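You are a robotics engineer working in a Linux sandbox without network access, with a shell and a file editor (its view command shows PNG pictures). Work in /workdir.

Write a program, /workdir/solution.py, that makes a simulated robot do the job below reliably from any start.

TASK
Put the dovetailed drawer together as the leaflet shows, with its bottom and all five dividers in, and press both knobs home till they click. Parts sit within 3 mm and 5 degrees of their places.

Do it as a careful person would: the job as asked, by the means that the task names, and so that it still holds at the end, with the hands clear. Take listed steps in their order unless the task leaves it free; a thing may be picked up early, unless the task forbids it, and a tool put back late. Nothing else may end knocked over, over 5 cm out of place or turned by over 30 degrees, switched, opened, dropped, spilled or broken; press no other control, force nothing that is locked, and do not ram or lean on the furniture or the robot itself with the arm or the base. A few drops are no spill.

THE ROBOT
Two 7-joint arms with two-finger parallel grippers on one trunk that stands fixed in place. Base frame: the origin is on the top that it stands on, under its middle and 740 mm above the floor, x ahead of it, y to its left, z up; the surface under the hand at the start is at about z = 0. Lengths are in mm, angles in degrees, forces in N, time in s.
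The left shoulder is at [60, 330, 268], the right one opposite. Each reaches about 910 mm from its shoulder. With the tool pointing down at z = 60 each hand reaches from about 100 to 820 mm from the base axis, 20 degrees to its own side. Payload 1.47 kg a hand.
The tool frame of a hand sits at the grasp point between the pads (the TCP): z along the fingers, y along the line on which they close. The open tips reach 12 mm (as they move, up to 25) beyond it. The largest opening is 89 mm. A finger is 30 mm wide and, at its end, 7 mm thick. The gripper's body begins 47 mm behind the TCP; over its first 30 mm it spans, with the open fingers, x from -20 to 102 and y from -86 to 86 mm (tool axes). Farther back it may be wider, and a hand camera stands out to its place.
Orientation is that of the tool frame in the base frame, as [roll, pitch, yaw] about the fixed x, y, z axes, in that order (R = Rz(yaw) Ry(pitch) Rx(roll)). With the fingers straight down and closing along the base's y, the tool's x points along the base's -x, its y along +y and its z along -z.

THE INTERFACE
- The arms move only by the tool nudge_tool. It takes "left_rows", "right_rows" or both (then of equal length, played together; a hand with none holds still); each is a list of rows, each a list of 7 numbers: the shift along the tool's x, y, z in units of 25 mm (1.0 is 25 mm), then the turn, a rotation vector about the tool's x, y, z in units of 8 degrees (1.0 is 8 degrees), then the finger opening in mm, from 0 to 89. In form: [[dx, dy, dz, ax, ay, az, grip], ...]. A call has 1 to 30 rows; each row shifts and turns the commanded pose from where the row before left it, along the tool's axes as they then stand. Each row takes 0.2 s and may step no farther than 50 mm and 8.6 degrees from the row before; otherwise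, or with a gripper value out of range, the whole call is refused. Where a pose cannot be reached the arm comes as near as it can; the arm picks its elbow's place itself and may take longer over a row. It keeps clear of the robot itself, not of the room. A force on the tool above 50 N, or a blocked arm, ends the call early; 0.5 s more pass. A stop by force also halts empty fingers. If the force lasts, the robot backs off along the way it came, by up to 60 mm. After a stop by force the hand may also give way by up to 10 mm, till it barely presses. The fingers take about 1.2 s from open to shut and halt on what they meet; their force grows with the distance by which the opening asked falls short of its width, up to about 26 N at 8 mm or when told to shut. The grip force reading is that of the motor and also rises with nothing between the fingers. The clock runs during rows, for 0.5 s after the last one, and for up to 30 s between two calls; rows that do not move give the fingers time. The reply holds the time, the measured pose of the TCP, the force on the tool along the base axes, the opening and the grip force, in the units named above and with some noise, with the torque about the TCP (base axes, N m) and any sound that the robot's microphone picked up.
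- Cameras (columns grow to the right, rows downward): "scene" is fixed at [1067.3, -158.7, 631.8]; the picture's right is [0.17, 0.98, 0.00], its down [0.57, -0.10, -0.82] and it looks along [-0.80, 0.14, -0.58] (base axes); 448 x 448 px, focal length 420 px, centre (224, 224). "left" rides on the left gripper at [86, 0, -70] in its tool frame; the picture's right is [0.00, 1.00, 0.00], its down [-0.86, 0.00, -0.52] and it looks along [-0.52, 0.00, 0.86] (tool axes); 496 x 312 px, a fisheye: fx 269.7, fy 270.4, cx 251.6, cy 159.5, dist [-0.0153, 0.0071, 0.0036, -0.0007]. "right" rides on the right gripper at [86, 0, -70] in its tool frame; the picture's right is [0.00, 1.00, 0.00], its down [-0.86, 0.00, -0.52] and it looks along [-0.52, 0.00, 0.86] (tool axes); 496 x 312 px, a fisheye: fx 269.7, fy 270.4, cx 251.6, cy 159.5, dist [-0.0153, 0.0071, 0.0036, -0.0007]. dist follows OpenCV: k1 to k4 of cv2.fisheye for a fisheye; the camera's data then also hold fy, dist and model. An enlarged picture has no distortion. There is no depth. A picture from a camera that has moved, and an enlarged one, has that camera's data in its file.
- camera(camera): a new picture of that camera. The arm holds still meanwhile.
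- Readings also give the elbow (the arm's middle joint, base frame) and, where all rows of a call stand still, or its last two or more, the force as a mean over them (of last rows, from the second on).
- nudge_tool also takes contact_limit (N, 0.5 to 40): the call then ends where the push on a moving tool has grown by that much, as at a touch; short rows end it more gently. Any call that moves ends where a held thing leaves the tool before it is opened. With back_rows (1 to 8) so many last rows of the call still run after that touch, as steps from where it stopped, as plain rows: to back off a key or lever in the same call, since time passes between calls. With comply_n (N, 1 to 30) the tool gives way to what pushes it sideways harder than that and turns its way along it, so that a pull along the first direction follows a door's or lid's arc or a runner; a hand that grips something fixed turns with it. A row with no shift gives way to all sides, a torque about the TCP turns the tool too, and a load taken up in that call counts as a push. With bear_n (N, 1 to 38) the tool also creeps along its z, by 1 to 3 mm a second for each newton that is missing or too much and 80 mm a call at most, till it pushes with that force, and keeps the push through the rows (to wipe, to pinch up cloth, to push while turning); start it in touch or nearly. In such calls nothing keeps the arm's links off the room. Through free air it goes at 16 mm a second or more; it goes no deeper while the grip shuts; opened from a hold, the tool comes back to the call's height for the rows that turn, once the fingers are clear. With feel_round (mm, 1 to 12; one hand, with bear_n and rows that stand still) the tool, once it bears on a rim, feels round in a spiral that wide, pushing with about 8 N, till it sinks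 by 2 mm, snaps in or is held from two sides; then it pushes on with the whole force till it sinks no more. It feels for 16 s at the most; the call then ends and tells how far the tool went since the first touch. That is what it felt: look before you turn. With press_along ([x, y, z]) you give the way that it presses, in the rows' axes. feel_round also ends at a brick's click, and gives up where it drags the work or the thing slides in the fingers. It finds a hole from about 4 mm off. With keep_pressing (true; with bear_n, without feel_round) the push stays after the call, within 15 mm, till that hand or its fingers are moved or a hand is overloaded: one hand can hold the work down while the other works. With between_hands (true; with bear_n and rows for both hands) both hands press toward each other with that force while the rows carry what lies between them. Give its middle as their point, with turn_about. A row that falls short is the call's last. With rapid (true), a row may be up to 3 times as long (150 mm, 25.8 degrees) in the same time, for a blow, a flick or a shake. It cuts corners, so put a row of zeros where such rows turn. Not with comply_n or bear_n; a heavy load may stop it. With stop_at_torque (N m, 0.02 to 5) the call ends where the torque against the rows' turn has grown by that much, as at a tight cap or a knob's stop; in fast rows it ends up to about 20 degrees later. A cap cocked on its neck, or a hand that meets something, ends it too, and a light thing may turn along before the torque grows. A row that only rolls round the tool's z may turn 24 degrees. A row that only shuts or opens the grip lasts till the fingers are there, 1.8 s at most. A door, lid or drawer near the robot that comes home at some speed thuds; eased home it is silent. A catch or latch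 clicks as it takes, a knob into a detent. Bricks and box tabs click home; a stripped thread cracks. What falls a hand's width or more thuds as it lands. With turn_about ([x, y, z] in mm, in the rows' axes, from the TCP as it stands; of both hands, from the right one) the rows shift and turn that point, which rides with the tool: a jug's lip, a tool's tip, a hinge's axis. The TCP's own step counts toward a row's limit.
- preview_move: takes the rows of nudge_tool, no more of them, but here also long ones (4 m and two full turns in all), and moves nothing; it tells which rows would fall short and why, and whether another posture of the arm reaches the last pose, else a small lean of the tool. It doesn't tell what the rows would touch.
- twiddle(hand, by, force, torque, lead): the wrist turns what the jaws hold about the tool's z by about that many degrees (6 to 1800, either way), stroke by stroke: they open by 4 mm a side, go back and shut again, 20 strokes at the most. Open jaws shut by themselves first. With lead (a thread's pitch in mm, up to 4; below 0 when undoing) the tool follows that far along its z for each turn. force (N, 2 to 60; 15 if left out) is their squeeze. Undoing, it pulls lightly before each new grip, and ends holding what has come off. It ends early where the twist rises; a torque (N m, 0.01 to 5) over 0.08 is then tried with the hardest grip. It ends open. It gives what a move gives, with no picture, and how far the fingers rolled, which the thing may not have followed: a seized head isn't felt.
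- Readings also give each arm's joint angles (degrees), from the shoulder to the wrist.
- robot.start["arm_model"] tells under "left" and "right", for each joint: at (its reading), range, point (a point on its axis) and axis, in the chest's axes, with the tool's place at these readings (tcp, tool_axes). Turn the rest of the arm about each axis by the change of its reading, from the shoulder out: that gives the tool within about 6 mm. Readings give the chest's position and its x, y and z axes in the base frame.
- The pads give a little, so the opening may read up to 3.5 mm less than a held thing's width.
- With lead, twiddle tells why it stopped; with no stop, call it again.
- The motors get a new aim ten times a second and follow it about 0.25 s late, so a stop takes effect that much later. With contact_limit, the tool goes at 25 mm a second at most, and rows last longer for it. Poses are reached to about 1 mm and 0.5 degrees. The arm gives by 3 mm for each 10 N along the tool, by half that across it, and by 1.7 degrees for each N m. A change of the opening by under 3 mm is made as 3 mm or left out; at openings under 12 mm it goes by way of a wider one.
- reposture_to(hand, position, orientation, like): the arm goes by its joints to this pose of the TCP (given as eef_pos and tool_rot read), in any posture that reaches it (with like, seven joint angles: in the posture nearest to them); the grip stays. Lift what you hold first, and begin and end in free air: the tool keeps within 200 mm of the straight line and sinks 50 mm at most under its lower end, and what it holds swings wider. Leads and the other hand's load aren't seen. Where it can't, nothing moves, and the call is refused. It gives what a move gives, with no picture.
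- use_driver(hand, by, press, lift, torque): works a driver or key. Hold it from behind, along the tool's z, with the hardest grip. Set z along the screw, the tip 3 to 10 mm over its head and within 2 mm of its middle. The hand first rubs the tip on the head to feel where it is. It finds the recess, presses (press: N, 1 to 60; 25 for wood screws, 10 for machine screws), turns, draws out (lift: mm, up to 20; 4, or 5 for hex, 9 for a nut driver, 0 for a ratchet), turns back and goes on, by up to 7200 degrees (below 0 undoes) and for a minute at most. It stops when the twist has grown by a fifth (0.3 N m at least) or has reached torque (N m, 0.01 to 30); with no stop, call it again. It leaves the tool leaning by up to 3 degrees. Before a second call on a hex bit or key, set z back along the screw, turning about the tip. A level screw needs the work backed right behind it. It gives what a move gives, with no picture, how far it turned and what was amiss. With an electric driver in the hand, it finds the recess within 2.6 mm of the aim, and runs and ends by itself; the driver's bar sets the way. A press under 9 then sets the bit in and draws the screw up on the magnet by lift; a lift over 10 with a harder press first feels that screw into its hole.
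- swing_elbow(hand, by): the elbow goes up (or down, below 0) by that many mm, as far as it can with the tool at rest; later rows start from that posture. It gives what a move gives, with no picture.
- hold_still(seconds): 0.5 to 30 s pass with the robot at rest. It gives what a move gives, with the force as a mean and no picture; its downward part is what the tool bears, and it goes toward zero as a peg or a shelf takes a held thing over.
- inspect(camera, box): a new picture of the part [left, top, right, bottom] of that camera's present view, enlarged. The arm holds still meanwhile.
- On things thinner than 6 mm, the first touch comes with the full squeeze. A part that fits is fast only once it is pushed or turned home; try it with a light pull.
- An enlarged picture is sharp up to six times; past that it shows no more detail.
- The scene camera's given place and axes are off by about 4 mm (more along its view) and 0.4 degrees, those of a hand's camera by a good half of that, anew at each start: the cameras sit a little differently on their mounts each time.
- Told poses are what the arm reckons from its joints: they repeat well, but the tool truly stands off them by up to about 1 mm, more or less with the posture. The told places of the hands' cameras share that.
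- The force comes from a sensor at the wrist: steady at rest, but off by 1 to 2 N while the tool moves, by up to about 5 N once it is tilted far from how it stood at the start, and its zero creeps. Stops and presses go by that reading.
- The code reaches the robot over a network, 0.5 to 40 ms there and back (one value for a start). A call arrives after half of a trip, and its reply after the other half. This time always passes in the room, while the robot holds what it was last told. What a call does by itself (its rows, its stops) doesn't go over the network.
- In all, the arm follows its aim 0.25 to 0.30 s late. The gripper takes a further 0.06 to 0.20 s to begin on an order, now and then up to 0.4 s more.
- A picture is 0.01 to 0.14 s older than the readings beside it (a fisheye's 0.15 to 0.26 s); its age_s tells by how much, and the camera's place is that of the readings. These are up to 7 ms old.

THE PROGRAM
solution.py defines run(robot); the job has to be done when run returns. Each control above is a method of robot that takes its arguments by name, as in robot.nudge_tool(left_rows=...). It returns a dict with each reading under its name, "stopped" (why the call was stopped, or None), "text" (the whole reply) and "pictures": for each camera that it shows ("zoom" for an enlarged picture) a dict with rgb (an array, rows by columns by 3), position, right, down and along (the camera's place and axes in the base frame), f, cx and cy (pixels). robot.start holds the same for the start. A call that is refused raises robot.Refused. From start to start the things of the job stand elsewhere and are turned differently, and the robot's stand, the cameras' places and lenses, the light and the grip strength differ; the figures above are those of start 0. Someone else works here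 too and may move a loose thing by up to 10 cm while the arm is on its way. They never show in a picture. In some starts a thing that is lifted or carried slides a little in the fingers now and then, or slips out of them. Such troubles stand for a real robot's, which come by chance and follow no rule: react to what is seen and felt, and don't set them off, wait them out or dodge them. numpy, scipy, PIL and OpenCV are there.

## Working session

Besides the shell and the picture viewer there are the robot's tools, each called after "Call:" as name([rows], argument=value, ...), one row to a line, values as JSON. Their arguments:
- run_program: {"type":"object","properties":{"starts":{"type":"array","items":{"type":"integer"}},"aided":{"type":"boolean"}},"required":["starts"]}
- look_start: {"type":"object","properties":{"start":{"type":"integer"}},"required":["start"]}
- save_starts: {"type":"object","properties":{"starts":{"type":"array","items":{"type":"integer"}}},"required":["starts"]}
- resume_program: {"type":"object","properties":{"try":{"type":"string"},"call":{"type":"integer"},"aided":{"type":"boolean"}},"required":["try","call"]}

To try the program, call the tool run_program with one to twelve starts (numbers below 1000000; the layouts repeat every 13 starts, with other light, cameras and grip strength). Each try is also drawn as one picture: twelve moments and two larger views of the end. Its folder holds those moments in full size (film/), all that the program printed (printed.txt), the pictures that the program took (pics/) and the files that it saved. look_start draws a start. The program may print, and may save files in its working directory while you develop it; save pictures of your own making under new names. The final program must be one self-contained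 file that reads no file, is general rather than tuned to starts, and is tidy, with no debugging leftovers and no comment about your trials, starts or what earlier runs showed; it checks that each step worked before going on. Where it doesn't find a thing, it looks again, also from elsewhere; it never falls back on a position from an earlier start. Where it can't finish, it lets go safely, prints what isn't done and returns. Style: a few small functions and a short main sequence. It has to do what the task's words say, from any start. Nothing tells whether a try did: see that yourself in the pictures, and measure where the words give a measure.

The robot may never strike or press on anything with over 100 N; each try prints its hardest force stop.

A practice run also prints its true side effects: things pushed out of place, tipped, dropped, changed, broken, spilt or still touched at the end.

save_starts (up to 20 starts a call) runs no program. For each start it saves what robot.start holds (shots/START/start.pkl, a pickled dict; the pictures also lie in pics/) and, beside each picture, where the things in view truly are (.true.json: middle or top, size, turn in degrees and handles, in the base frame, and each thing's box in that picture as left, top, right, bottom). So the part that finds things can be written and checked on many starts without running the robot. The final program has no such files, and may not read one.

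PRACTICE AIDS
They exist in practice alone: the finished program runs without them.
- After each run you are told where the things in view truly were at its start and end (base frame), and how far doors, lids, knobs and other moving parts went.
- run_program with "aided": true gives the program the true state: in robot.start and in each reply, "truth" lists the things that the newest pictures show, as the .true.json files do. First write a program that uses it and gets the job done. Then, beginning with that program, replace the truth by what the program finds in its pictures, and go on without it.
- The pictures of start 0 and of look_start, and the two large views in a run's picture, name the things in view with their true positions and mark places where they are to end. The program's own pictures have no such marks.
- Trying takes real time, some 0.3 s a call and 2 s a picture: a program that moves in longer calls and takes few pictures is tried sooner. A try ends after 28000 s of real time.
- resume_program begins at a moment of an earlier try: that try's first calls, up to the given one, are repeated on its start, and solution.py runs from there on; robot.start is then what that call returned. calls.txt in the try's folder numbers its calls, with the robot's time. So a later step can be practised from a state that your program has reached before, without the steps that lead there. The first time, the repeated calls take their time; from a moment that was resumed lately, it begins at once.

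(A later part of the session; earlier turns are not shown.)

```bash
cd /workdir; cat src/b_parts.py; cat src/h_find.py; cat dev/ed.py dev/why.py /tmp/w1.py; cp -r src /tmp/src_v12
```

```text
# ---------------------------------------------------------------- the parts
# A board has x along it, y through it and z up, from the middle of its lower edge.

class Body:
    """A rigid thing: edges to see it by, boxes that it fills, and its pose on a parent body."""

    def __init__(self, name, size=None, edges=(), boxes=(), local=None, parent=None):
        self.name, self.size, self.parent = name, size, parent
        self.local = np.eye(4) if local is None else local
        self.pivot = np.eye(4)  # its pose in the axes in which it is likely to shift and turn
        self.middle = np.array([0, 0, size[2] / 2 if size else 0])
        self.askew, self.last_place = pose(*-self.middle), None  # askew is its pivot when it leans or lies on other things
        self.boxes = np.reshape(boxes, (-1, 2, 3)).astype(float)
        self.points, self.tangents = np.zeros((0, 3)), np.zeros((0, 3))
        for a, b in np.array(edges, float):
            n = int(norm(b - a) / (5 if norm(b - a) > 20 else 1.7))
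            self.points = np.vstack([self.points, a + (np.arange(n)[:, None] + 1) / (n + 1) * (b - a)])
            self.tangents = np.vstack([self.tangents, np.tile((b - a) / norm(b - a), (n, 1))])

    def world(self, fixed=()):
        T = fixed[self] if self in fixed else self.local
        return T if self.parent is None else self.parent.world(fixed) @ T

    def attach(self, parent):
        """Ride on another body from now on, without moving."""
        self.local = self.world() if parent is None else inv(parent.world()) @ self.world()
        self.parent = parent

    def rides(self, other):
        return self is other or self.parent is not None and self.parent.rides(other)

    def holds(self, points, margin):
        """Whether one of these points (base frame) lies in the body."""
        local = apply(inv(self.world()), points)
        return ((local > self.boxes[0, 0] - margin) & (local < self.boxes[0, 1] + margin)).all(1).any()

    def corners(self):
        return np.array(list(product(*self.boxes[0].T)))

    def outline(self, eye):
        return self.points, self.tangents


class Knob(Body):
    """A turned knob: x along its axis toward the peg, from the middle of the head's band."""

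    PROFILE = np.array([(-7.5, 4), (-6.3, 8.5), (-3.6, 12.4), (3.4, 12.4), (9.6, 7.1), (12, 7), (15.2, 8.4), (17.5, 8.4),
                        (17.5, 4.85), (27.5, 4.85), (29.5, 3.6)])
    LYING = pose(z=12.9, ry=15.5)

    def __init__(self):
        super().__init__("knob", (59, 25, 25), boxes=[((-5, -8, -8), (4, 8, 8)), ((4, -3, -3), (29, 3, 3))])
        self.pivot, self.middle, self.pressed = self.LYING, np.zeros(3), False
        self.points = np.repeat([(-4.0, 0, 0), (12, 0, 0), (27, 0, 0)], 7, axis=0)

    def outline(self, eye):
        """The silhouette as it appears from the eye: of its cones and rims, the points whose rays only graze it."""
        ring = lambda x, r, angle: np.stack(np.broadcast_arrays(x, r * np.cos(angle), r * np.sin(angle)), -1).reshape(-1, 3)
        a, b = self.PROFILE[:-1], self.PROFILE[1:]
        along, radius = np.vstack([a + s * (b - a) for s in (0.2, 0.5, 0.8)]).T
        dx, dr = np.tile((b - a) / norm(b - a, axis=1)[:, None], (3, 1)).T
        lean = (radius * dx + dr * (eye[0] - along)) / (np.hypot(*eye[1:]) * dx + 1e-9)
        angle = np.arctan2(eye[2], eye[1]) + np.outer([1, -1], np.arccos(np.clip(lean, -1, 1)))
        around = np.linspace(0, 2 * np.pi, 36, endpoint=False)[:, None]
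        points = np.vstack([ring(along, radius, angle), ring(*self.PROFILE.T, around)])
        tangents = np.vstack([ring(dx, dr, angle), ring(0, np.ones(len(self.PROFILE)), around + np.pi / 2)])
        rays = points[:, None] + np.arange(-35, 35, 0.5)[:, None] * ((points - eye) / norm(points - eye, axis=1)[:, None])[:, None]
        depth = np.interp(rays[..., 0], *self.PROFILE.T, left=0, right=0) - norm(rays[..., 1:], axis=2)
        keep = depth.max(1) < 0.06
        return points[keep], tangents[keep]


def loop(points):
    return list(zip(points, points[1:] + points[:1]))


def loft(*levels):
    """The edges of a solid that passes through these (z, outline) levels."""
    rings = [[(x, y, z) for x, y in outline] for z, outline in levels]
    return [edge for ring in rings for edge in loop(ring)] + [edge for a, b in zip(rings, rings[1:]) for edge in zip(a, b)]


def oblong(x, y):
    return [(-x, y), (x, y), (x, -y), (-x, -y)]


def tail(shoulder, end, neck, width):
    return [(shoulder, -neck / 2), (end, -width / 2), (end, width / 2), (shoulder, neck / 2)]


def notch(middle, face, mouth, root, depth):
    """A cut into a face, going toward +x."""
    floor = face - np.sign(face) * depth
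    return [(middle - mouth / 2, face), (middle - root / 2, floor), (middle + root / 2, floor), (middle + mouth / 2, face)]


def make_front():
    sockets = notch(-SIDE_X, 9, 8, 11.8, 8.2) + notch(SIDE_X, 9, 8, 11.8, 8.2)
    outline = [(-116, 9)] + sockets + [(116, 9), (116, -9), (-116, -9)]
    holes = [edge for x in (-HOLE_X, HOLE_X) for edge in
             loop([(x + 5.4 * np.cos(a), -9, HOLE_Z + 5.4 * np.sin(a)) for a in np.arange(8) * np.pi / 4])]
    return Body("front", (232, 18, 62), loft((0, outline), (62, outline)) + holes, [((-116, -9, 0), (116, 9, 62))])


def make_side(name, inner):
    """The tail points to -x; inner is the sign of y on the face with the slots and the groove."""
    y, root = 7 * inner, inner
    cuts = sum((notch(s - SIDE_Y, y, 5.6, 5.6, 3.3) for s in LONG_Y), []) + notch(BACK_Y - SIDE_Y, y, 7.5, 10.3, 6.2)
    outline, full = [(-68, y)] + cuts + [(76, y), (76, -y), (-68, -y)], tail(-68, -76, 7.6, 11.5)
    groove = [(76, y, 7.1), (76, root, 7.1), (76, root, 12.8), (76, y, 12.8), (-68, y, 12.8), (-68, y, 7.1)]
    edges = loft((0, outline), (62, outline)) + loop(groove) + loft((0, tail(-68, -74, 4.6, 7.6)), (8, full), (62, full))
    return Body(name, (152, 14, 62), edges, [((-68, -7, 0), (76, 7, 62)), ((-75.5, -4.5, 5), (-67, 4.5, 62))])


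def make_back():
    edges = loft((0, oblong(89.5, 4.7)), (1.3, oblong(90.8, 6)), (48.7, oblong(90.8, 6)), (50, oblong(89.5, 4.7)))
    for s in (-1, 1):
        thin, full = tail(90.8 * s, 94.5 * s, 4, 5.6), tail(90.8 * s, 96.5 * s, 7, 9.8)
        edges += loft((0, thin), (5, full), (45, full), (50, thin))
    return Body("back", (193, 12, 50), edges, [((-90.8, -6, 1), (90.8, 6, 49)), ((-96.5, -4.3, 5), (96.5, 4.3, 45))])


def make_sheet(name, length, height, bevels, slots=(), slot_z=0):
    """A 5 mm board with bevels at its lower and upper edge, and 20 mm slots that open at slot_z."""
    x, (low, high) = length / 2, bevels
    levels = {0: low, low: 0, height - high: 0, height: high}
    edges = loft(*[(z, oblong(x - inset, 2.5 - inset)) for z, inset in levels.items()])
    for wall in [s + d for s in slots for d in (-2.85, 2.85)]:
        edges += loop([(wall, -2.5, slot_z), (wall, 2.5, slot_z), (wall, 2.5, 20), (wall, -2.5, 20)])
    return Body(name, (length, 5, height), edges, [((-x, -2.5, low / 2), (x, 2.5, height - high / 2))])


def make_rack():
    """The rack, with y toward its far end, and the sheets that stand in it: the bottom, then the dividers."""
    rack = Body("rack", (92, 216, 26), boxes=[((-46, -108, 0), (46, 108, 26))])
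    sheets = [make_sheet("bottom", 193, 143, (1.1, 1.1))]
    sheets += [make_sheet("long divider", 188, 40, (1.1, 0), SHORT_X, 40) for _ in LONG_Y]
    sheets += [make_sheet("short divider", 117, 40, (1.1, 0), np.subtract(LONG_Y, np.mean(LONG_Y)), 0) for _ in SHORT_X]
    for k, sheet in enumerate(sheets):
        sheet.parent, sheet.local = rack, pose(0, 90 - 36 * k, 12)
    return rack, sheets


# The drawer has x along its front, y to the rear and z up, from the foot of the front's inner face.
SIDE_X, SIDE_Y, BACK_Y, HOLE_X, HOLE_Z = 98, 68, 124, 48, 35
LONG_Y, SHORT_X = (39.3, 78.7), (-45.5, 0, 45.5)


# ---------------------------------------------------------------- finding the parts

SURE = 0.5  # the share of its edges that has to be seen of a part
LOST = pose(x=-3000)
ASKEW = 3, 3, 3, 5, 2, 2  # how unsure the pose of a board is that leans or lies on other things
PITCH = 3
SPOTS = np.stack(np.meshgrid(np.arange(-150, 800, PITCH), np.arange(-650, 750, PITCH), 0, indexing="ij"), -1)[:, :, 0]


def ends(part, height=1, T=None):
    """Spots for enlarged pictures of the part's ends, at this share of its height."""
    T = part.world() if T is None else T
    if part.name == "knob":
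        return [(apply(T, (15, 0, 0)), 60)]
    length, _, top = part.size
    return [(point, 60) for point in apply(T, [(x, 0, top * height) for x in (15 - length / 2, length / 2 - 15)])]


def nearest(views, point, count):
    return sorted(views, key=lambda view: norm(view.picture["position"] - point))[:count]


def wood_at(views, z, known):
    """A map of where wood is at the height z: there it shows in nearly all the views."""
    total, worst, count = np.zeros((3, *SPOTS.shape[:2]), np.float32)
    for view in views:
        wood = np.maximum(np.clip((view.warmth() - 0.12) / 0.3, 0, 1), view.picture["rgb"][..., 0] > 250)
        pixels = view.project((SPOTS + (0, 0, z)).reshape(-1, 3)).reshape(*total.shape, 2)
        value = sample(wood.astype(np.float32), pixels)
        steep = norm(SPOTS - view.picture["position"], axis=2) < 1.6 * view.picture["position"][2]
        seen = view.inside(pixels) & steep & ~np.isnan(value)
        doubt = np.where(seen, (1 - value) ** 2, 0)
        total, worst, count = total + doubt, np.maximum(worst, doubt), count + seen
    wood = np.clip(1 - (total - 0.5 * worst * (count > 4)) / np.sqrt(count + 1) * 2, 0, 1) * np.minimum(count / 2, 1)
    for part in known:
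        local = apply(inv(part.world()), SPOTS + (0, 0, z))
        for low, high in part.boxes:
            wood[((local > low - 6) & (local < high + 6)).all(-1)] = 0
    return wood


def bars(wood, length, width, count):
    """Poses of the strips in the map that are most like a lone bar of this size."""
    reach = int(np.hypot(length, width) / 2 / PITCH) + 10
    cells = np.moveaxis(np.indices((2 * reach + 1, 2 * reach + 1, 1))[..., 0] - reach, 0, -1) * PITCH
    scores, half = [], np.array([length, width]) / 2
    for yaw in range(0, 180, 3):
        x, y = (abs(apply(pose(rz=-yaw), cells)[..., :2]) - half).transpose(2, 0, 1)
        zones = ((x < -4) & (y < -1), 1), ((x < 0) & (abs(y - 12) < 3), -0.7), ((abs(x - 14) < 9) & (y < -1), -0.4)
        scores.append(cv2.filter2D(wood, -1, sum(zone * weight / zone.sum() for zone, weight in zones)))
    best, yaws, found = np.max(scores, 0), np.argmax(scores, 0) * 3, []
    while len(found) < count and best.max() > 0.25:
        peak = np.unravel_index(np.argmax(best), best.shape)
        found.append(pose(*SPOTS[peak], rz=yaws[peak]))
        best[(abs(apply(inv(found[-1]), SPOTS)[..., :2]) < half + (0, 9)).all(-1)] = 0
    return found


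def blobs(wood, count):
    """Poses of the patches in the map that are most like a lone thing of a knob's size."""
    score = ndimage.gaussian_filter(wood, 6 / PITCH) - 1.5 * ndimage.gaussian_filter(wood, 20 / PITCH)
    peaks = (score == ndimage.maximum_filter(score, 9)) & (score > 0.08)
    return [pose(*spot) for spot in SPOTS[peaks][np.argsort(-score[peaks])[:count]]]


def rests(part, fallen):
    """The ways in which the part may rest, as (pose, a height at which it shows as a bar, that bar's width)."""
    _, thickness, height = part.size
    if fallen:
        return [(pose(0, side * height / 2, thickness / 2, rx=side * 90), thickness, height) for side in (1, -1)]
    return [(pose(z=12), height, 10) if thickness < 6 else (np.eye(4), height - 12, 10)]


def guesses(cell, views, part, fallen):
    """Where the part may be by the wood in the views, each as (level place, its pose on that place)."""
    known = [p for p in cell.parts if not p.rides(part)]
    if part.name == "knob":
        return [(T @ pose(rz=yaw), Knob.LYING) for T in blobs(wood_at(views, 12, known), 8) for yaw in range(0, 360, 45)]
    lead = next((p for p in cell.parts if p.parent is part), part)
    middle = apply(lead.local, lead.middle)
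    ways = rests(part, fallen) if lead is part else [(pose(y=-middle[1]), middle[2] + lead.size[2] / 2 - 12, 10)]
    return [(T @ pose(rz=flip), rest) for rest, z, width in ways
            for T in bars(wood_at(views, z, known), lead.size[0], width, 5) for flip in (0, 180)]


def likeness(cell, part, grid):
    """For each point of the grid, how well the wide views agree that it has the part's colour, from -1 to 1."""
    walnut = "divider" in part.name
    alike = [p for p in cell.parts if not walnut or p.name.endswith(("divider", "front", "knob"))]
    total, count = np.zeros((2, *grid.shape[:3]))
    for view in nearest(cell.views, grid.mean((0, 1, 2)), 10):
        tint = view.logs @ np.float32((1, -1.5, 0.5) if walnut else (0.5, 0, -0.5))
        table = np.median(tint.ravel()[np.argsort(abs(view.warmth()), axis=None)[:5000]])
        image = np.where(view.own, np.nan, np.clip((tint - table - 0.17) / 0.08, -1, 1) * ~view.covered(alike, 1))
        pixels = view.project(grid.reshape(-1, 3)).reshape(len(grid), -1, 2)
        value = np.where(view.inside(pixels), sample(image, pixels), np.nan).reshape(total.shape)
        total, count = total + np.nan_to_num(value), count + ~np.isnan(value)
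    return total / np.maximum(count, 4)


def turned_over(part, middle):
    """The four poses of a board that give the same outline."""
    return [middle @ pose(rx=rx, rz=rz) @ part.askew for rx in (0, 180) for rz in (0, 180)]


def tumbles(cell, part):
    """Poses in which a dropped board may lean or lie on other things: a random search for its colour amid other colours."""
    grid = np.moveaxis(np.mgrid[-270:270:PITCH, -270:270:PITCH, 0:140:PITCH], 0, -1) + part.last_place * (1, 1, 0)
    field, rng, half = likeness(cell, part, grid), np.random.default_rng(0), np.array(part.size) / 2
    net = np.array([(x, 0, z) for x in np.linspace(-1, 1, 9) for z in np.linspace(-1, 1, 5)])
    points = np.vstack([net * (half - 5), net[abs(net).max(1) == 1] * (half + 5)])

    def score(x):
        at = x[:, None, :3] + points @ Rotation.from_euler("xyz", x[:, 3:], degrees=True).inv().as_matrix()
        value = field[tuple(np.clip(np.rint((at - grid[0, 0, 0]) / PITCH).astype(int), 0, np.array(field.shape) - 1).T)]
        sunk, far = np.maximum(-5 - at[..., 2].min(1), 0), norm(x[:, :2] - part.last_place[:2], axis=1)
        return value[:len(net)].mean(0) - 0.6 * value[len(net):].mean(0) - sunk / 20 - (far / 500) ** 2

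    x = np.hstack([rng.choice(grid[field >= min(0.3, field.max())], 20000), rng.uniform(-1, 1, (20000, 3)) * (90, 35, 90)])
    best, found = score(x), []
    for steps, keep in ((6, 3000), (40, 400), (200, 400)):
        for _ in range(steps):
            new = x + rng.normal(size=x.shape) * (10, 10, 10, 25, 8, 8) * rng.choice((0, 0.2, 1), x.shape)
            value = score(new)
            x[value > best], best = new[value > best], np.maximum(value, best)
        x, best = (column[np.argsort(-best)[:keep]] for column in (x, best))
    while len(x) and len(found) < 3:
        found += [pose(*x[0])]
        x = x[norm(x[:, :3] - x[0, :3], axis=1) > 20]
    return [T for middle in found for T in turned_over(part, middle)]


Trial = namedtuple("Trial", "part local pivot share weight put_off", defaults=[0, 0, False])


def try_out(cell, views, trial, search, rise=0):
    """Fit a part that is not yet found from a trial pose; rise is how unsure its height is."""
    part, askew = trial.part, trial.pivot is trial.part.askew
    part.local, part.pivot = trial.local, trial.pivot
    unsure = ASKEW if askew else (4, 4, rise, 0, 0, 15) if part.name == "knob" else (5, 4, rise, 0, 0, 2)
    found = np.hstack(list(fit(nearest(views, trial.local[:3, 3], 8), cell.bodies, {part: unsure}, search).values()))
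    middles = [apply(p.world(), p.middle) for p in cell.parts if p.rides(part) and len(p.points)]
    found &= not any(body.holds(middles, 1 if askew else 5) for body in cell.parts if not body.rides(part) and len(body.points))
    local, part.local = raised(part.local, 0 if askew else trial.local[2, 3] - part.local[2, 3]), LOST
    return trial._replace(local=local, share=share(found), weight=weight(found) - 0.04 * askew * len(found))


def best_of(cell, views, trials, parts):
    """The best of these trials, or of their like: another of the parts, turned over, or a little shifted."""
    best = max((try_out(cell, views, trial, 6, 3) for trial in trials), key=lambda t: t.weight)
    place, askew = best.local @ inv(best.pivot), best.pivot is best.part.askew
    poses = turned_over(best.part, place) if askew else [place @ pose(rz=flip) @ best.pivot for flip in (0, 180)]
    kinds = {part.name: part for part in parts}.values()
    variants = [Trial(part, T, part.askew if askew else best.pivot) for part in kinds for T in poses]
    results = [best] + [try_out(cell, views, trial, 4, 3) for trial in variants]
    results += [try_out(cell, views, best._replace(local=pose(x, y) @ best.local), 6, 3)
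                for x, y in product((-9, 0, 9), repeat=2) if 0.4 < best.share < 0.75]
    print("LOCATE", best.part.name, apply(best.local, best.part.middle), angles_of(best.local), [f"{t.part.name[0]} {t.share:.2f} {t.weight:.0f}" for t in results])
    return max(results, key=lambda t: t.weight)


def locate(cell, parts, fallen=False, hunches=()):
    """Find these like parts in the wide views, and make sure of each from close by."""
    trials = [Trial(part, T @ rest, rest) for T, rest in guesses(cell, cell.views, parts[0], fallen) for part in parts]
    trials += [Trial(part, T, part.askew) for part in parts if fallen and part.last_place is not None for T in tumbles(cell, part)]
    trials = [try_out(cell, cell.views, trial, 10) for trial in trials]
    trials += [t._replace(share=1.2 * t.share) for t in (try_out(cell, cell.views, hunch, 10) for hunch in hunches)]
    for _ in range(4 + 2 * len(parts)):
        trials = [t for t in trials if t.part.local is LOST]
        best = max(trials, key=lambda t: t.share, default=None)
        if best is None or best.share < 0.25:
            break
        middle, yaw = apply(best.local, best.part.middle), yaw_of(best.local)
        here = [t for t in trials if norm((apply(t.local, t.part.middle) - middle)[:2]) < 30]
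        trials = [t for t in trials if not any(t is h for h in here)]
        arm = cell.gaze(cell.arms, middle, (yaw + 90, yaw - 90), (55, 75) if fallen else (75, 55))
        if not arm and not best.put_off:
            trials += [t._replace(share=t.share * (0.8 if fallen else 0.5), put_off=True) for t in here]
            continue
        close = arm.look(*ends(best.part, T=best.local)) if arm else []
        best = best_of(cell, close + cell.views if fallen or not arm else close, here, [p for p in parts if p.local is LOST])
        if best.share > (0.7 if best.part.name == "knob" else 0.6):
            best.part.local, best.part.pivot = best.local, best.pivot
            cell.close_views += close


def calibrate(cell, boards):
    """Find how the cameras truly sit on the hands, from the same boards seen from many places."""
    free = {board: (2, 2, 0, 0, 0, 1) for board in boards if board.parent is None and board.local is not LOST}
    if free:
        free.update({arm.camera: (2.5, 2.5, 5, 0.3, 0.3, 0.3) for arm in cell.arms})
        fit(cell.views + cell.close_views, cell.bodies, free, 6)


"""editing helpers that warn instead of stopping"""
def sub(f,a,b):
    s=open(f).read()
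    if a not in s: print('MISSING',f,a[:70]); return
    open(f,'w').write(s.replace(a,b,1))
def cut(f,a,b,new):
    s=open(f).read()
    if a not in s or (b and b not in s[s.index(a):]): print('MISSING',f,a[:70]); return
    i=s.index(a); j=s.index(b,i) if b else len(s); open(f,'w').write(s[:i]+new+s[j:])
"""why.py start: loads the last state of a smoke run; helpers to break down plan costs"""
import os,sys,glob,pickle; os.environ['OPENBLAS_NUM_THREADS']='1'
exec(open('/workdir/dev/load.py').read()); exec(open('/workdir/dev/fake.py').read())
np.set_printoptions(precision=0,suppress=True,linewidth=200)
def load(D,n=None,start=None):
    c=Cell(Fake(pickle.load(open((start or D)+'/start.pkl','rb')))); k=Kit(); c.parts=k.parts
    num=lambda f:int(f.split('_')[-1][:-4])
    f=f'{D}/state_{n}.pkl' if n else max(glob.glob(D+'/state_*.pkl'),key=os.path.getmtime); S=pickle.load(open(f,'rb'))
    B=k.parts+[k.drawer]+[x for a in c.arms for x in(a.hand,a.camera,a.witness)]
    for b,(T,p,pv,bx) in zip(B,S['bodies']): b.local,b.parent,b.pivot=T,None if p is None else B[p],pv
    for a,s in zip(c.arms,S['arms']): a.aim,a.grip,a.mount,a.home,a.camera.table_tones=s; a.q=a.chain.solve(a.aim,a.home[None])[0][0]
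    g=max([g for g in glob.glob(D+'/ground_*.pkl') if num(g)<=num(f)] or [D+'/ground.pkl'],key=os.path.getmtime)
    c.ground.__dict__.update({k:v.astype(float) if v.dtype==np.float32 else v for k,v in pickle.load(open(g,'rb')).items()})
    for a,q in zip(c.arms,S.get('q',())): a.q=q
    c.choose_homes()
    return c,k
def parts_of(a,q,opening,bodies,other_q):
    return f'things/self/ground {a.clashes(q,opening,bodies=bodies,other_q=other_q,swung=False).max(1)} swung {a.clashes(q[-1:],opening,bodies=bodies,other_q=other_q)[1]} strain {a.chain.strain(q).max():.0f} q {q[0]}'
def picks(c,p):
    others=[b for b in c.bodies if b is not p]
    for a in c.arms:
        for i,h in enumerate(holds(p)):
            w,o=way_up(p,h); cost,path=a.plan(w,o,bodies=others,other_q=ASIDE)
            if cost<1e4: print(p.name,p.world()[:3,3],a.name,i,f'{cost:.0f}',parts_of(a,path,o,others,ASIDE))
exec(open('/workdir/dev/why.py').read())
c,k=load('/workdir/runs/042_start'+sys.argv[1],int(sys.argv[2]))
p=[n for n in k.knobs if n.parent is None][0]
others=[b for b in c.bodies if b is not p]; out=[]
for a in c.arms:
    for i,h in enumerate(holds(p)):
        w,o=way_up(p,h); cost,path=a.plan(w,o,bodies=others,other_q=ASIDE)
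        if cost<1e4: out.append((cost,f'{a.name} {i} {six(w[0])} {cost:.0f} '+parts_of(a,path,o,others,ASIDE)))
print(six(p.world()))
for _,s in sorted(out)[:14]: print(s)
g=c.ground
def img(a,lo,hi): return cv2.applyColorMap(np.clip((a-lo)/(hi-lo)*255,0,255).astype(np.uint8),cv2.COLORMAP_JET)[::-1,::-1,::-1]
ims=[cv2.resize(img(a,lo,hi),None,fx=4,fy=4,interpolation=cv2.INTER_NEAREST).copy() for a,lo,hi in((g.height,0,280),(g.walls,-100,300),(free_room(c,[q for q in c.parts if q is not p]),-50,100))]
for im in ims:
    for q in [p.world()[:3,3]]+[a.chain.point[0] for a in c.arms]+[(565,195,0)]: cv2.circle(im,(int((790-q[1])*.4),int((890-q[0])*.4)),4,(255,255,255),1)
tile(ims,3,f'pics/g{sys.argv[1]}.png')
```

```bash
cd /workdir; cat dev/co.py; python3 dev/co.py -v 042_start141 567 651 | head -120
```

```text
"""co.py run...: each lead-in in one line; with -v from to: the steps"""
import sys,re,numpy as np
np.set_printoptions(precision=1,suppress=True,linewidth=200)
if sys.argv[1]=='-v':
    for l in open(f'/workdir/runs/{sys.argv[2]}/log.txt'):
        m=re.match(r'(\d+) \d+s CORNER \[(.*?)\] \[(.*?)\]',l)
        if m and int(sys.argv[3])<=int(m[1])<=int(sys.argv[4]): print(m[1],*m[2].split(),'|',*m[3].split())
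    sys.exit()
for run in sys.argv[1:]:
    out=[]; cur=None
    for l in open(f'/workdir/runs/{run}/log.txt'):
        m=re.match(r'(\d+) \d+s (.*)',l)
        if not m: continue
        n,t=int(m[1]),m[2]
        if t.startswith(('>> drop_in','>> slide_in')): name=t.split(' ',2)[2][:4]; out.append('|')
        if t.startswith('CORNER'):
            s=np.array(re.findall(r'\[(.*?)\]',t)[0].split(),float)
            if cur is None or n>cur[2]+1: cur=[name,n,n,s]; out.append(cur)
            cur[2],cur[3]=n,s
        if t.startswith('LEFT') and cur: out.append('L'+t.split('[')[1].split()[0]); 
    print(run,' '.join(o if isinstance(o,str) else f'{o[0]}@{o[1]}+{o[2]-o[1]+1}({o[3][0]:.1f},{o[3][1]:.1f},{o[3][4]:.1f})' for o in out))
572 3.1 0.6 0. 3.1 0.6 0. | -0.1 0. -0.1 -0.1 0. 0.
573 3.1 0.6 -1. 3.1 0.6 0. | -0.1 0.1 -0.3 -0.1 0.2 0.2
574 3.1 0.6 -2. 3.1 0.6 0. | -0.1 0. -0.2 -0.1 0. 0.1
575 3.1 0.6 -3. 3.1 0.6 0. | -0. -0. 0.1 -0. 0.1 0.
576 3.1 0.6 -4. 3.1 0.6 0. | -0. 0.1 0.1 -0. 0.1 -0.
577 3.1 0.6 -5. 3.1 0.6 0. | 0.2 0.1 0.7 0.2 0.2 -0.4
578 3.1 0.6 -6. 3.1 0.6 0. | 0.1 0. 0.4 0.1 0.1 -0.6
579 3.1 0.6 -7. 3.1 0.6 0. | 0.1 -0. 0.3 0.1 0.2 -0.5
580 3.1 0.6 -8. 3.1 0.6 0. | -0.2 0.1 -0.5 -0.2 0.2 0.6
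581 3.1 0.6 -9. 3.1 0.6 0. | -0.1 0.3 -0. -0.1 0. 0.1
582 3.1 0.6 -10. 3.1 0.6 0. | -0.1 0.2 -0.2 -0.1 0. 0.1
583 3.1 0.6 -11. 3.1 0.6 0. | 0. 0.4 0.3 0. 0.1 -0.4
584 3.1 0.6 -12. 3.1 0.6 0. | 0. 0.3 0.2 0. 0.1 -0.1
585 3.1 0.6 -13. 3.1 0.6 0. | 0. 0.6 0.2 0. 0.4 -0.1
586 3.1 0.6 -14. 3.1 0.6 0. | -0.1 0.4 0.3 -0.1 0.3 0.2
587 3.1 0.6 -15. 3.1 0.6 0. | 0.1 0.4 0.5 0.1 0.3 -0.3
588 3.1 0.6 -16. 3.1 0.6 0. | 0.2 0.4 0.9 0.2 0.1 -0.7
589 2.2 0.6 -16. 2.2 0.6 0. | 0.3 0.4 1. 0.3 0.2 -0.9
590 1.3 0.6 -16. 1.3 0.6 0. | 0.1 0.4 0.6 0.1 0.2 -0.5
591 0.4 0.6 -16. 0.4 0.6 0. | 0. 0.4 0.3 0. 0.2 -0.1
592 -0.4 0.6 -16. -0.4 0.6 0. | 0.1 0.4 0.4 0.1 0.2 -0.3
593 -1.3 0.6 -16. -1.3 0.6 0. | 0.2 0.7 0.6 0.2 0.3 -0.5
594 -2.2 0.6 -16. -2.2 0.6 0. | 0.3 0.5 0.9 0.3 0.2 -0.7
595 -2.2 0.6 -16. -2.2 0.6 0. | 0.2 0.4 0.7 0.2 0.1 -0.6
596 -2.2 0.6 -16. -2.2 0.6 -1. | 0.2 0.6 0.7 0.2 0.2 -0.6
597 -2.2 0.6 -16. -2.2 0.6 -2. | 0.1 0.5 0.3 0.1 0.2 -0.6
598 -2.2 0.6 -16. -2.2 0.6 -3. | -0.1 0.6 -0.1 -0.1 0.3 0.3
599 -2.2 0.6 -16. -2.2 0.6 -4. | -0.1 0.6 -0.3 -0.1 0.3 0.4
600 -2.2 0.6 -16. -2.2 0.6 -5. | -0.1 0.4 -0.3 -0.1 0.3 0.6
601 -2.2 0.6 -16. -2.2 0.6 -6. | 0. 0.5 0.5 0. 0.5 0.5
602 -2.2 0.6 -16. -2.2 0.6 -3.5 | 0.1 0.5 0.1 0.1 0.3 -0.3
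603 -2.2 0.6 -16. -2.2 1.9 -3.5 | 0.1 0.6 0.4 0.1 0. -0.2
604 -2.2 0.6 -16. -2.2 1.9 -4.5 | 0.1 0.7 0.6 0.1 -0.1 0.6
605 -2.2 0.6 -16. -2.2 1.9 -2. | 0.2 0.6 0.4 0.2 0.3 -0.7
606 -2.2 0.6 -16. -2.2 -0.7 -2. | 0.1 0.6 0.6 0.1 0.3 -0.6
607 -2.2 0.6 -16. -2.2 -0.7 -3. | 0.1 0.6 0.3 0.1 0.3 -0.4
608 -2.2 0.6 -16. -2.2 -0.7 -4. | 0.1 0.7 0.1 0.1 0.1 0.4
609 -2.2 0.6 -16. -2.2 -0.7 -5. | -0.1 0.8 0.2 -0.1 -0.1 2.7
610 -2.2 0.6 -16. -2.2 -0.7 -2.5 | 0.1 0.9 -0.1 0.1 0.5 -0.3
611 -3.2 0.6 -16. -3.2 1.2 -2.5 | 0.1 0.7 0.1 0.1 0.2 -0.3
612 -3.2 0.6 -16. -3.2 1.2 -3.5 | 0.1 0.7 0.6 0.1 0.3 -0.3
613 -3.2 0.6 -16. -3.2 1.2 -4.5 | -0. 0.7 -0.1 -0. 0.1 0.6
614 -3.2 0.6 -16. -3.2 1.2 -5.5 | 0.1 0.6 0.5 0.1 -0.2 2.3
615 -3.2 0.6 -16. -3.2 1.2 -3. | 0.2 0.8 0.2 0.2 0.4 -0.6
616 -3.2 0.6 -16. -3.2 0. -3. | 0.1 0.8 0.1 0.1 0.4 -0.4
617 -3.2 0.6 -16. -3.2 0. -4. | 0.1 0.9 0.5 0.1 0.3 0.
618 -3.2 0.6 -16. -3.2 0. -5. | 0.1 1. 0.4 0.1 0.5 1.3
619 -3.2 0.6 -16. -3.2 0. -2.5 | 0.2 0.4 0.4 0.2 0.1 -0.9
620 -3.2 0.6 -16. -3.2 3. -2.5 | -0. 0.5 0.1 -0. 0.2 -0.
621 -3.2 0.6 -16. -3.2 3. -3.5 | 0. 0.6 0.3 0. 0.3 0.1
622 -3.2 0.6 -16. -3.2 3. -4.5 | 0. 0.6 0.2 0. 0.2 1.3
623 -3.2 0.6 -16. -3.2 3. -2. | 0.1 0.6 0.3 0.1 0.1 -0.5
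624 -3.2 0.6 -16. -3.2 -1.8 -2. | 0.1 0.5 0.6 0.1 0.1 -0.4
625 -3.2 0.6 -16. -3.2 -1.8 -3. | 0.1 0.7 0.4 0.1 0.3 -0.3
626 -3.2 0.6 -16. -3.2 -1.8 -4. | 0.1 0.8 0.2 0.1 0.3 0.2
627 -3.2 0.6 -16. -3.2 -1.8 -5. | -0. 0.8 -0.1 -0. 0.2 1.9
628 -3.2 0.6 -16. -3.2 -1.8 -2.5 | 0.2 0.4 0.2 0.2 0. -0.6
629 -4.2 0.6 -16. -4.2 2.1 -2.5 | 0.2 0.7 0.2 0.2 0.2 -0.6
630 -4.2 0.6 -16. -4.2 2.1 -3.5 | 0. 0.5 -0. 0. 0.1 -0.2
631 -4.2 0.6 -16. -4.2 2.1 -4.5 | 0. 0.5 -0.1 0. -0. 0.8
632 -4.2 0.6 -16. -4.2 2.1 -5.5 | -0.1 0.8 -0.2 -0.1 0.2 2.4
633 -4.2 0.6 -16. -4.2 2.1 -3. | 0.1 0.8 -0.1 0.1 0.2 -0.4
634 -4.2 0.6 -16. -4.2 0.6 -3. | 0.1 0.8 0.4 0.1 0.2 -0.3
635 -4.2 0.6 -16. -4.2 0.6 -4. | 0. 0.6 0. 0. 0. 0.6
636 -4.2 0.6 -16. -4.2 0.6 -5. | -0.1 0.8 0.2 -0.1 0.1 1.4
637 -4.2 0.6 -16. -4.2 0.6 -2.5 | 0.1 0.7 0.4 0.1 0.1 -0.3
638 -3.2 0.6 -16. -3.2 4.2 -2.5 | 0.1 0.6 0. 0.1 0. -0.2
639 -3.2 0.6 -16. -3.2 4.2 -3.5 | -0.1 0.8 -0. -0.1 0.3 0.2
640 -3.2 0.6 -16. -3.2 4.2 -4.5 | -0.1 0.8 0.1 -0.1 0.3 0.5
641 -3.2 0.6 -16. -3.2 4.2 -5.5 | -0. 0.7 0.1 -0. 0.3 1.6
642 -3.2 0.6 -16. -3.2 4.2 -3. | 0. 0.6 -0. 0. 0.2 0.1
643 -3.2 0.6 -16. -3.2 -3. -3. | 0. 0.7 0.3 0. 0.3 -0.1
644 -3.2 0.6 -16. -3.2 -3. -4. | 0.1 0.6 0.3 0.1 0.3 -0.2
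645 -3.2 0.6 -16. -3.2 -3. -5. | -0. 1. -0.3 -0. -0. 1.9
646 -3.2 0.6 -16. -3.2 -3. -2.5 | -0. 0.9 -0.3 -0. 0.3 0.1
```

```bash
cd /workdir; grep -n -i "force\|Setback\|>> pick\|>> relay\|>> put_down" runs/042_start136/log.txt | cut -c1-330 | tail -42; echo; grep -n "Setback\|would meet\|>> pick\|>> relay" runs/042_start135/log.txt | cut -c1-420 | tail -24
```

```text
1667:1102 1527s >> relay knob
1668:1102 1527s >> pick right knob
1688:1119 1579s Setback: the fingers have missed the knob. @1119
1822:1291 1972s >> pick left knob
1950:1347 2067s    nudge l n20 lim10 pos [391.6   7.5  48.1] rot [-179.7   14.1   91.3] F [ 0.7  1.4 -0.2] M [-0.17, 0.13, -0.02] o 24.3 q [ 44  13  -1 137  28  22 108] stopped in row 20 (left hand): the force on the tool changed by as much as was asked; the commanded pose now lies on the row's line, as far along as the tool got
1979:1354 2079s    nudge l n27 lim24 pos [392.8  15.   46.6] rot [-179.7    0.1   89.5] F [ 0.4  1.8 -0.4] M [-0.19, 0.09, 0.01] o 0.0 q [ 52  16  -9 131   5  34 129] stopped in row 25 (left hand): the force on the tool changed by as much as was asked; the commanded pose now lies on the row's line, as far along as the tool got {
1986:1357 2084s >> relay knob
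1987:1357 2084s >> pick right knob
2008:1375 2136s Setback: the fingers have missed the knob. @1375
2073:1473 2326s >> relay knob
2074:1473 2326s >> pick right knob
2098:1492 2372s >> put_down right
2109:1502 2398s    nudge r n25 lim3 pos [545.7 181.1  27.5] rot [179.8 -66.   29.1] F [3.  0.9 1.8] M [-0.14, 0.28, 0.22] o 9.9 q [  45   47    6   98 -145   37  155] stopped in row 20 (right hand): the force on the tool changed by as much as was asked; the commanded pose now lies on the row's line, as far along as the tool got 
2118:1507 2402s >> pick left knob
2131:1517 2433s    nudge l n4 limNone pos [582.6 200.8 123.9] rot [179.9  -0.5  27.2] F [-0.6  1.3  0.5] M [-0.2, -0.06, 0.05] o 36.8 q [  6  20   9 110  -4  50  44] stopped in row 3 (left hand): the force on the tool passed its limit at 50 N (the readings are from after the stop); the commanded pose is now the measured one  ['s
2136:1521 2436s    nudge l n3 limNone pos [596.7 201.5 110.5] rot [177.4  -9.5  29.1] F [-0.2  2.1 -1.3] M [-0.36, 0.03, -0.03] o 36.8 q [  9  18   6 116 -11  37  52] stopped in row 3 (left hand): the force on the tool passed its limit at 60 N (the readings are from after the stop); the commanded pose is now the measured one  ['
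2137:1522 2437s    nudge l n28 lim5 pos [596.6 200.2 111.7] rot [177.4  -8.5  28.9] F [-0.7  1.   0.7] M [-0.18, -0.06, 0.01] o 36.8 q [  9  19   6 115 -10  38  50] stopped in row 3 (left hand): the force on the tool changed by as much as was asked; the commanded pose now lies on the row's line, as far along as the tool got  ["s
2138:1522 2437s Setback: the fingers meet something on their way to the knob. @1522
2200:1616 2641s >> pick left knob
2209:1623 2663s    nudge l n4 limNone pos [599.  200.2 110.2] rot [177.1 -10.8  29.2] F [-0.5  1.2 -0.2] M [-0.21, 0.01, -0.02] o 36.8 q [ 21  18  -6 117  -6  35  49] stopped in row 4 (left hand): the force on the tool passed its limit at 56 N (the readings are from after the stop); the commanded pose is now the measured one  ['
2214:1627 2665s    nudge l n2 limNone pos [600.3 199.7 110.5] rot [176.3  -9.9  29.5] F [ 0.   2.3 -0.3] M [-0.36, 0.08, -0.04] o 36.8 q [ 20  19  -6 117  -4  35  47] stopped in row 2 (left hand): the force on the tool passed its limit at 66 N (the readings are from after the stop); the commanded pose is now the measured one  ['
2215:1628 2666s    nudge l n29 lim5 pos [600.9 197.6 112. ] rot [176.3  -8.6  29.2] F [-0.4  0.9  0.5] M [-0.15, -0.08, 0.02] o 36.8 q [ 19  19  -5 115  -3  37  46] stopped in row 3 (left hand): the force on the tool changed by as much as was asked; the commanded pose now lies on the row's line, as far along as the tool got  ["s
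2216:1628 2666s Setback: the fingers meet something on their way to the knob. @1628
2278:1722 2864s >> pick left knob
2287:1729 2890s    nudge l n4 limNone pos [599.2 201.3 110.4] rot [177.3  -9.8  29. ] F [-1.1  1.7 -1.3] M [-0.31, -0.08, -0.02] o 36.8 q [ 20  19  -6 116  -5  36  47] stopped in row 4 (left hand): the force on the tool passed its limit at 56 N (the readings are from after the stop); the commanded pose is now the measured one  [
2292:1733 2893s    nudge l n2 limNone pos [600.9 198.7 110.4] rot [176.4 -10.1  29.6] F [-0.3  1.5 -1.2] M [-0.27, 0.01, 0.01] o 36.8 q [ 20  19  -6 116  -5  35  48] stopped in row 2 (left hand): the force on the tool passed its limit at 57 N (the readings are from after the stop); the commanded pose is now the measured one  ['s
2293:1734 2894s    nudge l n29 lim5 pos [602.1 197.6 111.9] rot [176.2  -8.7  29.3] F [-0.5  1.4  0.6] M [-0.21, -0.09, 0.06] o 36.8 q [ 19  19  -5 115  -3  37  46] stopped in row 3 (left hand): the force on the tool changed by as much as was asked; the commanded pose now lies on the row's line, as far along as the tool got  ["s
2294:1734 2894s Setback: the fingers meet something on their way to the knob. @1734
2356:1828 3094s >> pick left knob
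2366:1836 3117s    nudge l n4 limNone pos [597.9 200.7 110.1] rot [177.2 -10.   29.5] F [-0.4  0.5 -1.5] M [-0.12, 0.03, 0.02] o 36.8 q [ 21  19  -6 117  -5  36  48] stopped in row 4 (left hand): the force on the tool passed its limit at 57 N (the readings are from after the stop); the commanded pose is now the measured one  ['s
2371:1840 3119s    nudge l n2 limNone pos [601.5 199.1 112.3] rot [176.7  -9.2  29.5] F [0.2 1.5 0.1] M [-0.3, 0.1, -0.02] o 36.8 q [ 20  19  -6 116  -4  37  47] stopped in row 2 (left hand): the force on the tool passed its limit at 57 N (the readings are from after the stop); the commanded pose is now the measured one  ['stopp
2372:1841 3120s    nudge l n29 lim5 pos [600.3 197.3 112.3] rot [176.7  -8.2  29.2] F [0.  0.5 1. ] M [-0.1, -0.02, 0.03] o 36.8 q [ 20  19  -5 115  -2  38  46] stopped in row 2 (left hand): the force on the tool changed by as much as was asked; the commanded pose now lies on the row's line, as far along as the tool got  ["stopp
2373:1841 3120s Setback: the fingers meet something on their way to the knob. @1841
2435:1935 3316s >> pick left knob
2444:1942 3341s    nudge l n4 limNone pos [599.1 199.4 109.7] rot [176.9 -11.3  29.3] F [ 2.1  2.1 -1.7] M [-0.34, 0.35, -0.07] o 36.8 q [ 21  18  -6 118  -6  34  49] stopped in row 4 (left hand): the force on the tool passed its limit at 57 N (the readings are from after the stop); the commanded pose is now the measured one  ['
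2449:1946 3343s    nudge l n2 limNone pos [600.7 198.9 111.8] rot [176.4  -9.5  29.4] F [1.6 1.5 0.1] M [-0.29, 0.33, -0.01] o 36.8 q [ 20  19  -6 116  -4  36  47] stopped in row 2 (left hand): the force on the tool passed its limit at 65 N (the readings are from after the stop); the commanded pose is now the measured one  ['sto
2450:1947 3344s    nudge l n29 lim5 pos [600.9 196.9 112.4] rot [176.5  -8.3  29.1] F [0.9 0.5 0.8] M [-0.14, 0.11, -0.03] o 36.8 q [ 19  19  -5 115  -3  38  46] stopped in row 3 (left hand): the force on the tool changed by as much as was asked; the commanded pose now lies on the row's line, as far along as the tool got  ["stop
2451:1947 3344s Setback: the fingers meet something on their way to the knob. @1947
2452:1947 3344s ENDED 1947 SystemError('too many setbacks')
2458:    prepare(cell, kit, setbacks)
2461:    if len(s)>DEV.get('max',6): raise SystemError('too many setbacks')
2463:SystemError: too many setbacks

1920:1274 1891s >> relay knob
1921:1274 1891s >> pick left knob
1935:1285 1932s    nudge l n1 limNone pos [ 164.1 -272.2   58.8] rot [-179.9  -42.1 -102.3] F [ 0.1 -1.  -0.2] M [0.12, 0.07, -0.05] o 36.8 q [  80   30    1  113  104   14 -120]   ["left hand out of reach, approached as far as the arm can: row 1 (row 1: the arm would meet the robot's body; short by 6.0 mm and 0.0 degrees)"]
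1937:1286 1934s Setback: the fingers meet something on their way to the knob. @1286
2010:1388 2153s >> relay knob
2011:1388 2153s >> pick left knob
2026:1400 2194s    nudge l n1 limNone pos [ 163.7 -271.3   57.8] rot [-179.8  -42.  -102.4] F [ 0.  -1.  -0.1] M [0.12, 0.05, -0.03] o 36.8 q [  80   30    1  113  104   14 -121]   ["left hand out of reach, approached as far as the arm can: row 1 (row 1: the arm would meet the robot's body; short by 6.0 mm and 0.0 degrees)"]
2028:1401 2196s Setback: the fingers meet something on their way to the knob. @1401
2100:1504 2388s >> relay knob
2101:1504 2388s >> pick left knob
2116:1516 2419s    nudge l n1 limNone pos [ 163.5 -272.2   57.2] rot [-179.8  -41.9 -102.4] F [-0.1 -0.9 -0.1] M [0.12, 0.05, -0.03] o 36.8 q [  81   30    1  113  103   14 -120]   ["left hand out of reach, approached as far as the arm can: row 1 (row 1: the arm would meet the robot's body; short by 6.0 mm and 0.0 degrees)"]
2118:1517 2422s Setback: the fingers meet something on their way to the knob. @1517
2189:1617 2631s >> relay knob
2190:1617 2631s >> pick left knob
2205:1629 2674s    nudge l n1 limNone pos [ 164.  -272.    59.1] rot [-179.9  -42.  -102.3] F [ 0.2 -1.1  0. ] M [0.15, 0.09, -0.04] o 36.8 q [  81   30    1  113  103   14 -120]   ["left hand out of reach, approached as far as the arm can: row 1 (row 1: the arm would meet the robot's body; short by 7.0 mm and 0.0 degrees)"]
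2207:1630 2676s Setback: the fingers meet something on their way to the knob. @1630
2280:1732 2892s >> relay knob
2281:1732 2892s >> pick left knob
2296:1744 2933s    nudge l n1 limNone pos [ 163.9 -272.3   57.2] rot [-179.8  -42.1 -102.4] F [-0.2 -1.1 -0.1] M [0.14, 0.06, 0.0] o 36.8 q [  80   30    2  113  104   14 -121]   ["left hand out of reach, approached as far as the arm can: row 1 (row 1: the arm would meet the robot's body; short by 6.0 mm and 0.0 degrees)"]
2298:1745 2936s Setback: the fingers meet something on their way to the knob. @1745
2373:1849 3153s >> relay knob
2374:1849 3153s >> pick left knob
2389:1861 3189s    nudge l n1 limNone pos [ 164.2 -271.8   56.9] rot [-179.9  -42.  -102.5] F [-0.1 -1.1 -0.2] M [0.12, 0.06, 0.0] o 36.8 q [  80   30    2  113  104   14 -121]   ["left hand out of reach, approached as far as the arm can: row 1 (row 1: the arm would meet the robot's body; short by 6.0 mm and 0.0 degrees)"]
2391:1862 3192s Setback: the fingers meet something on their way to the knob. @1862
```

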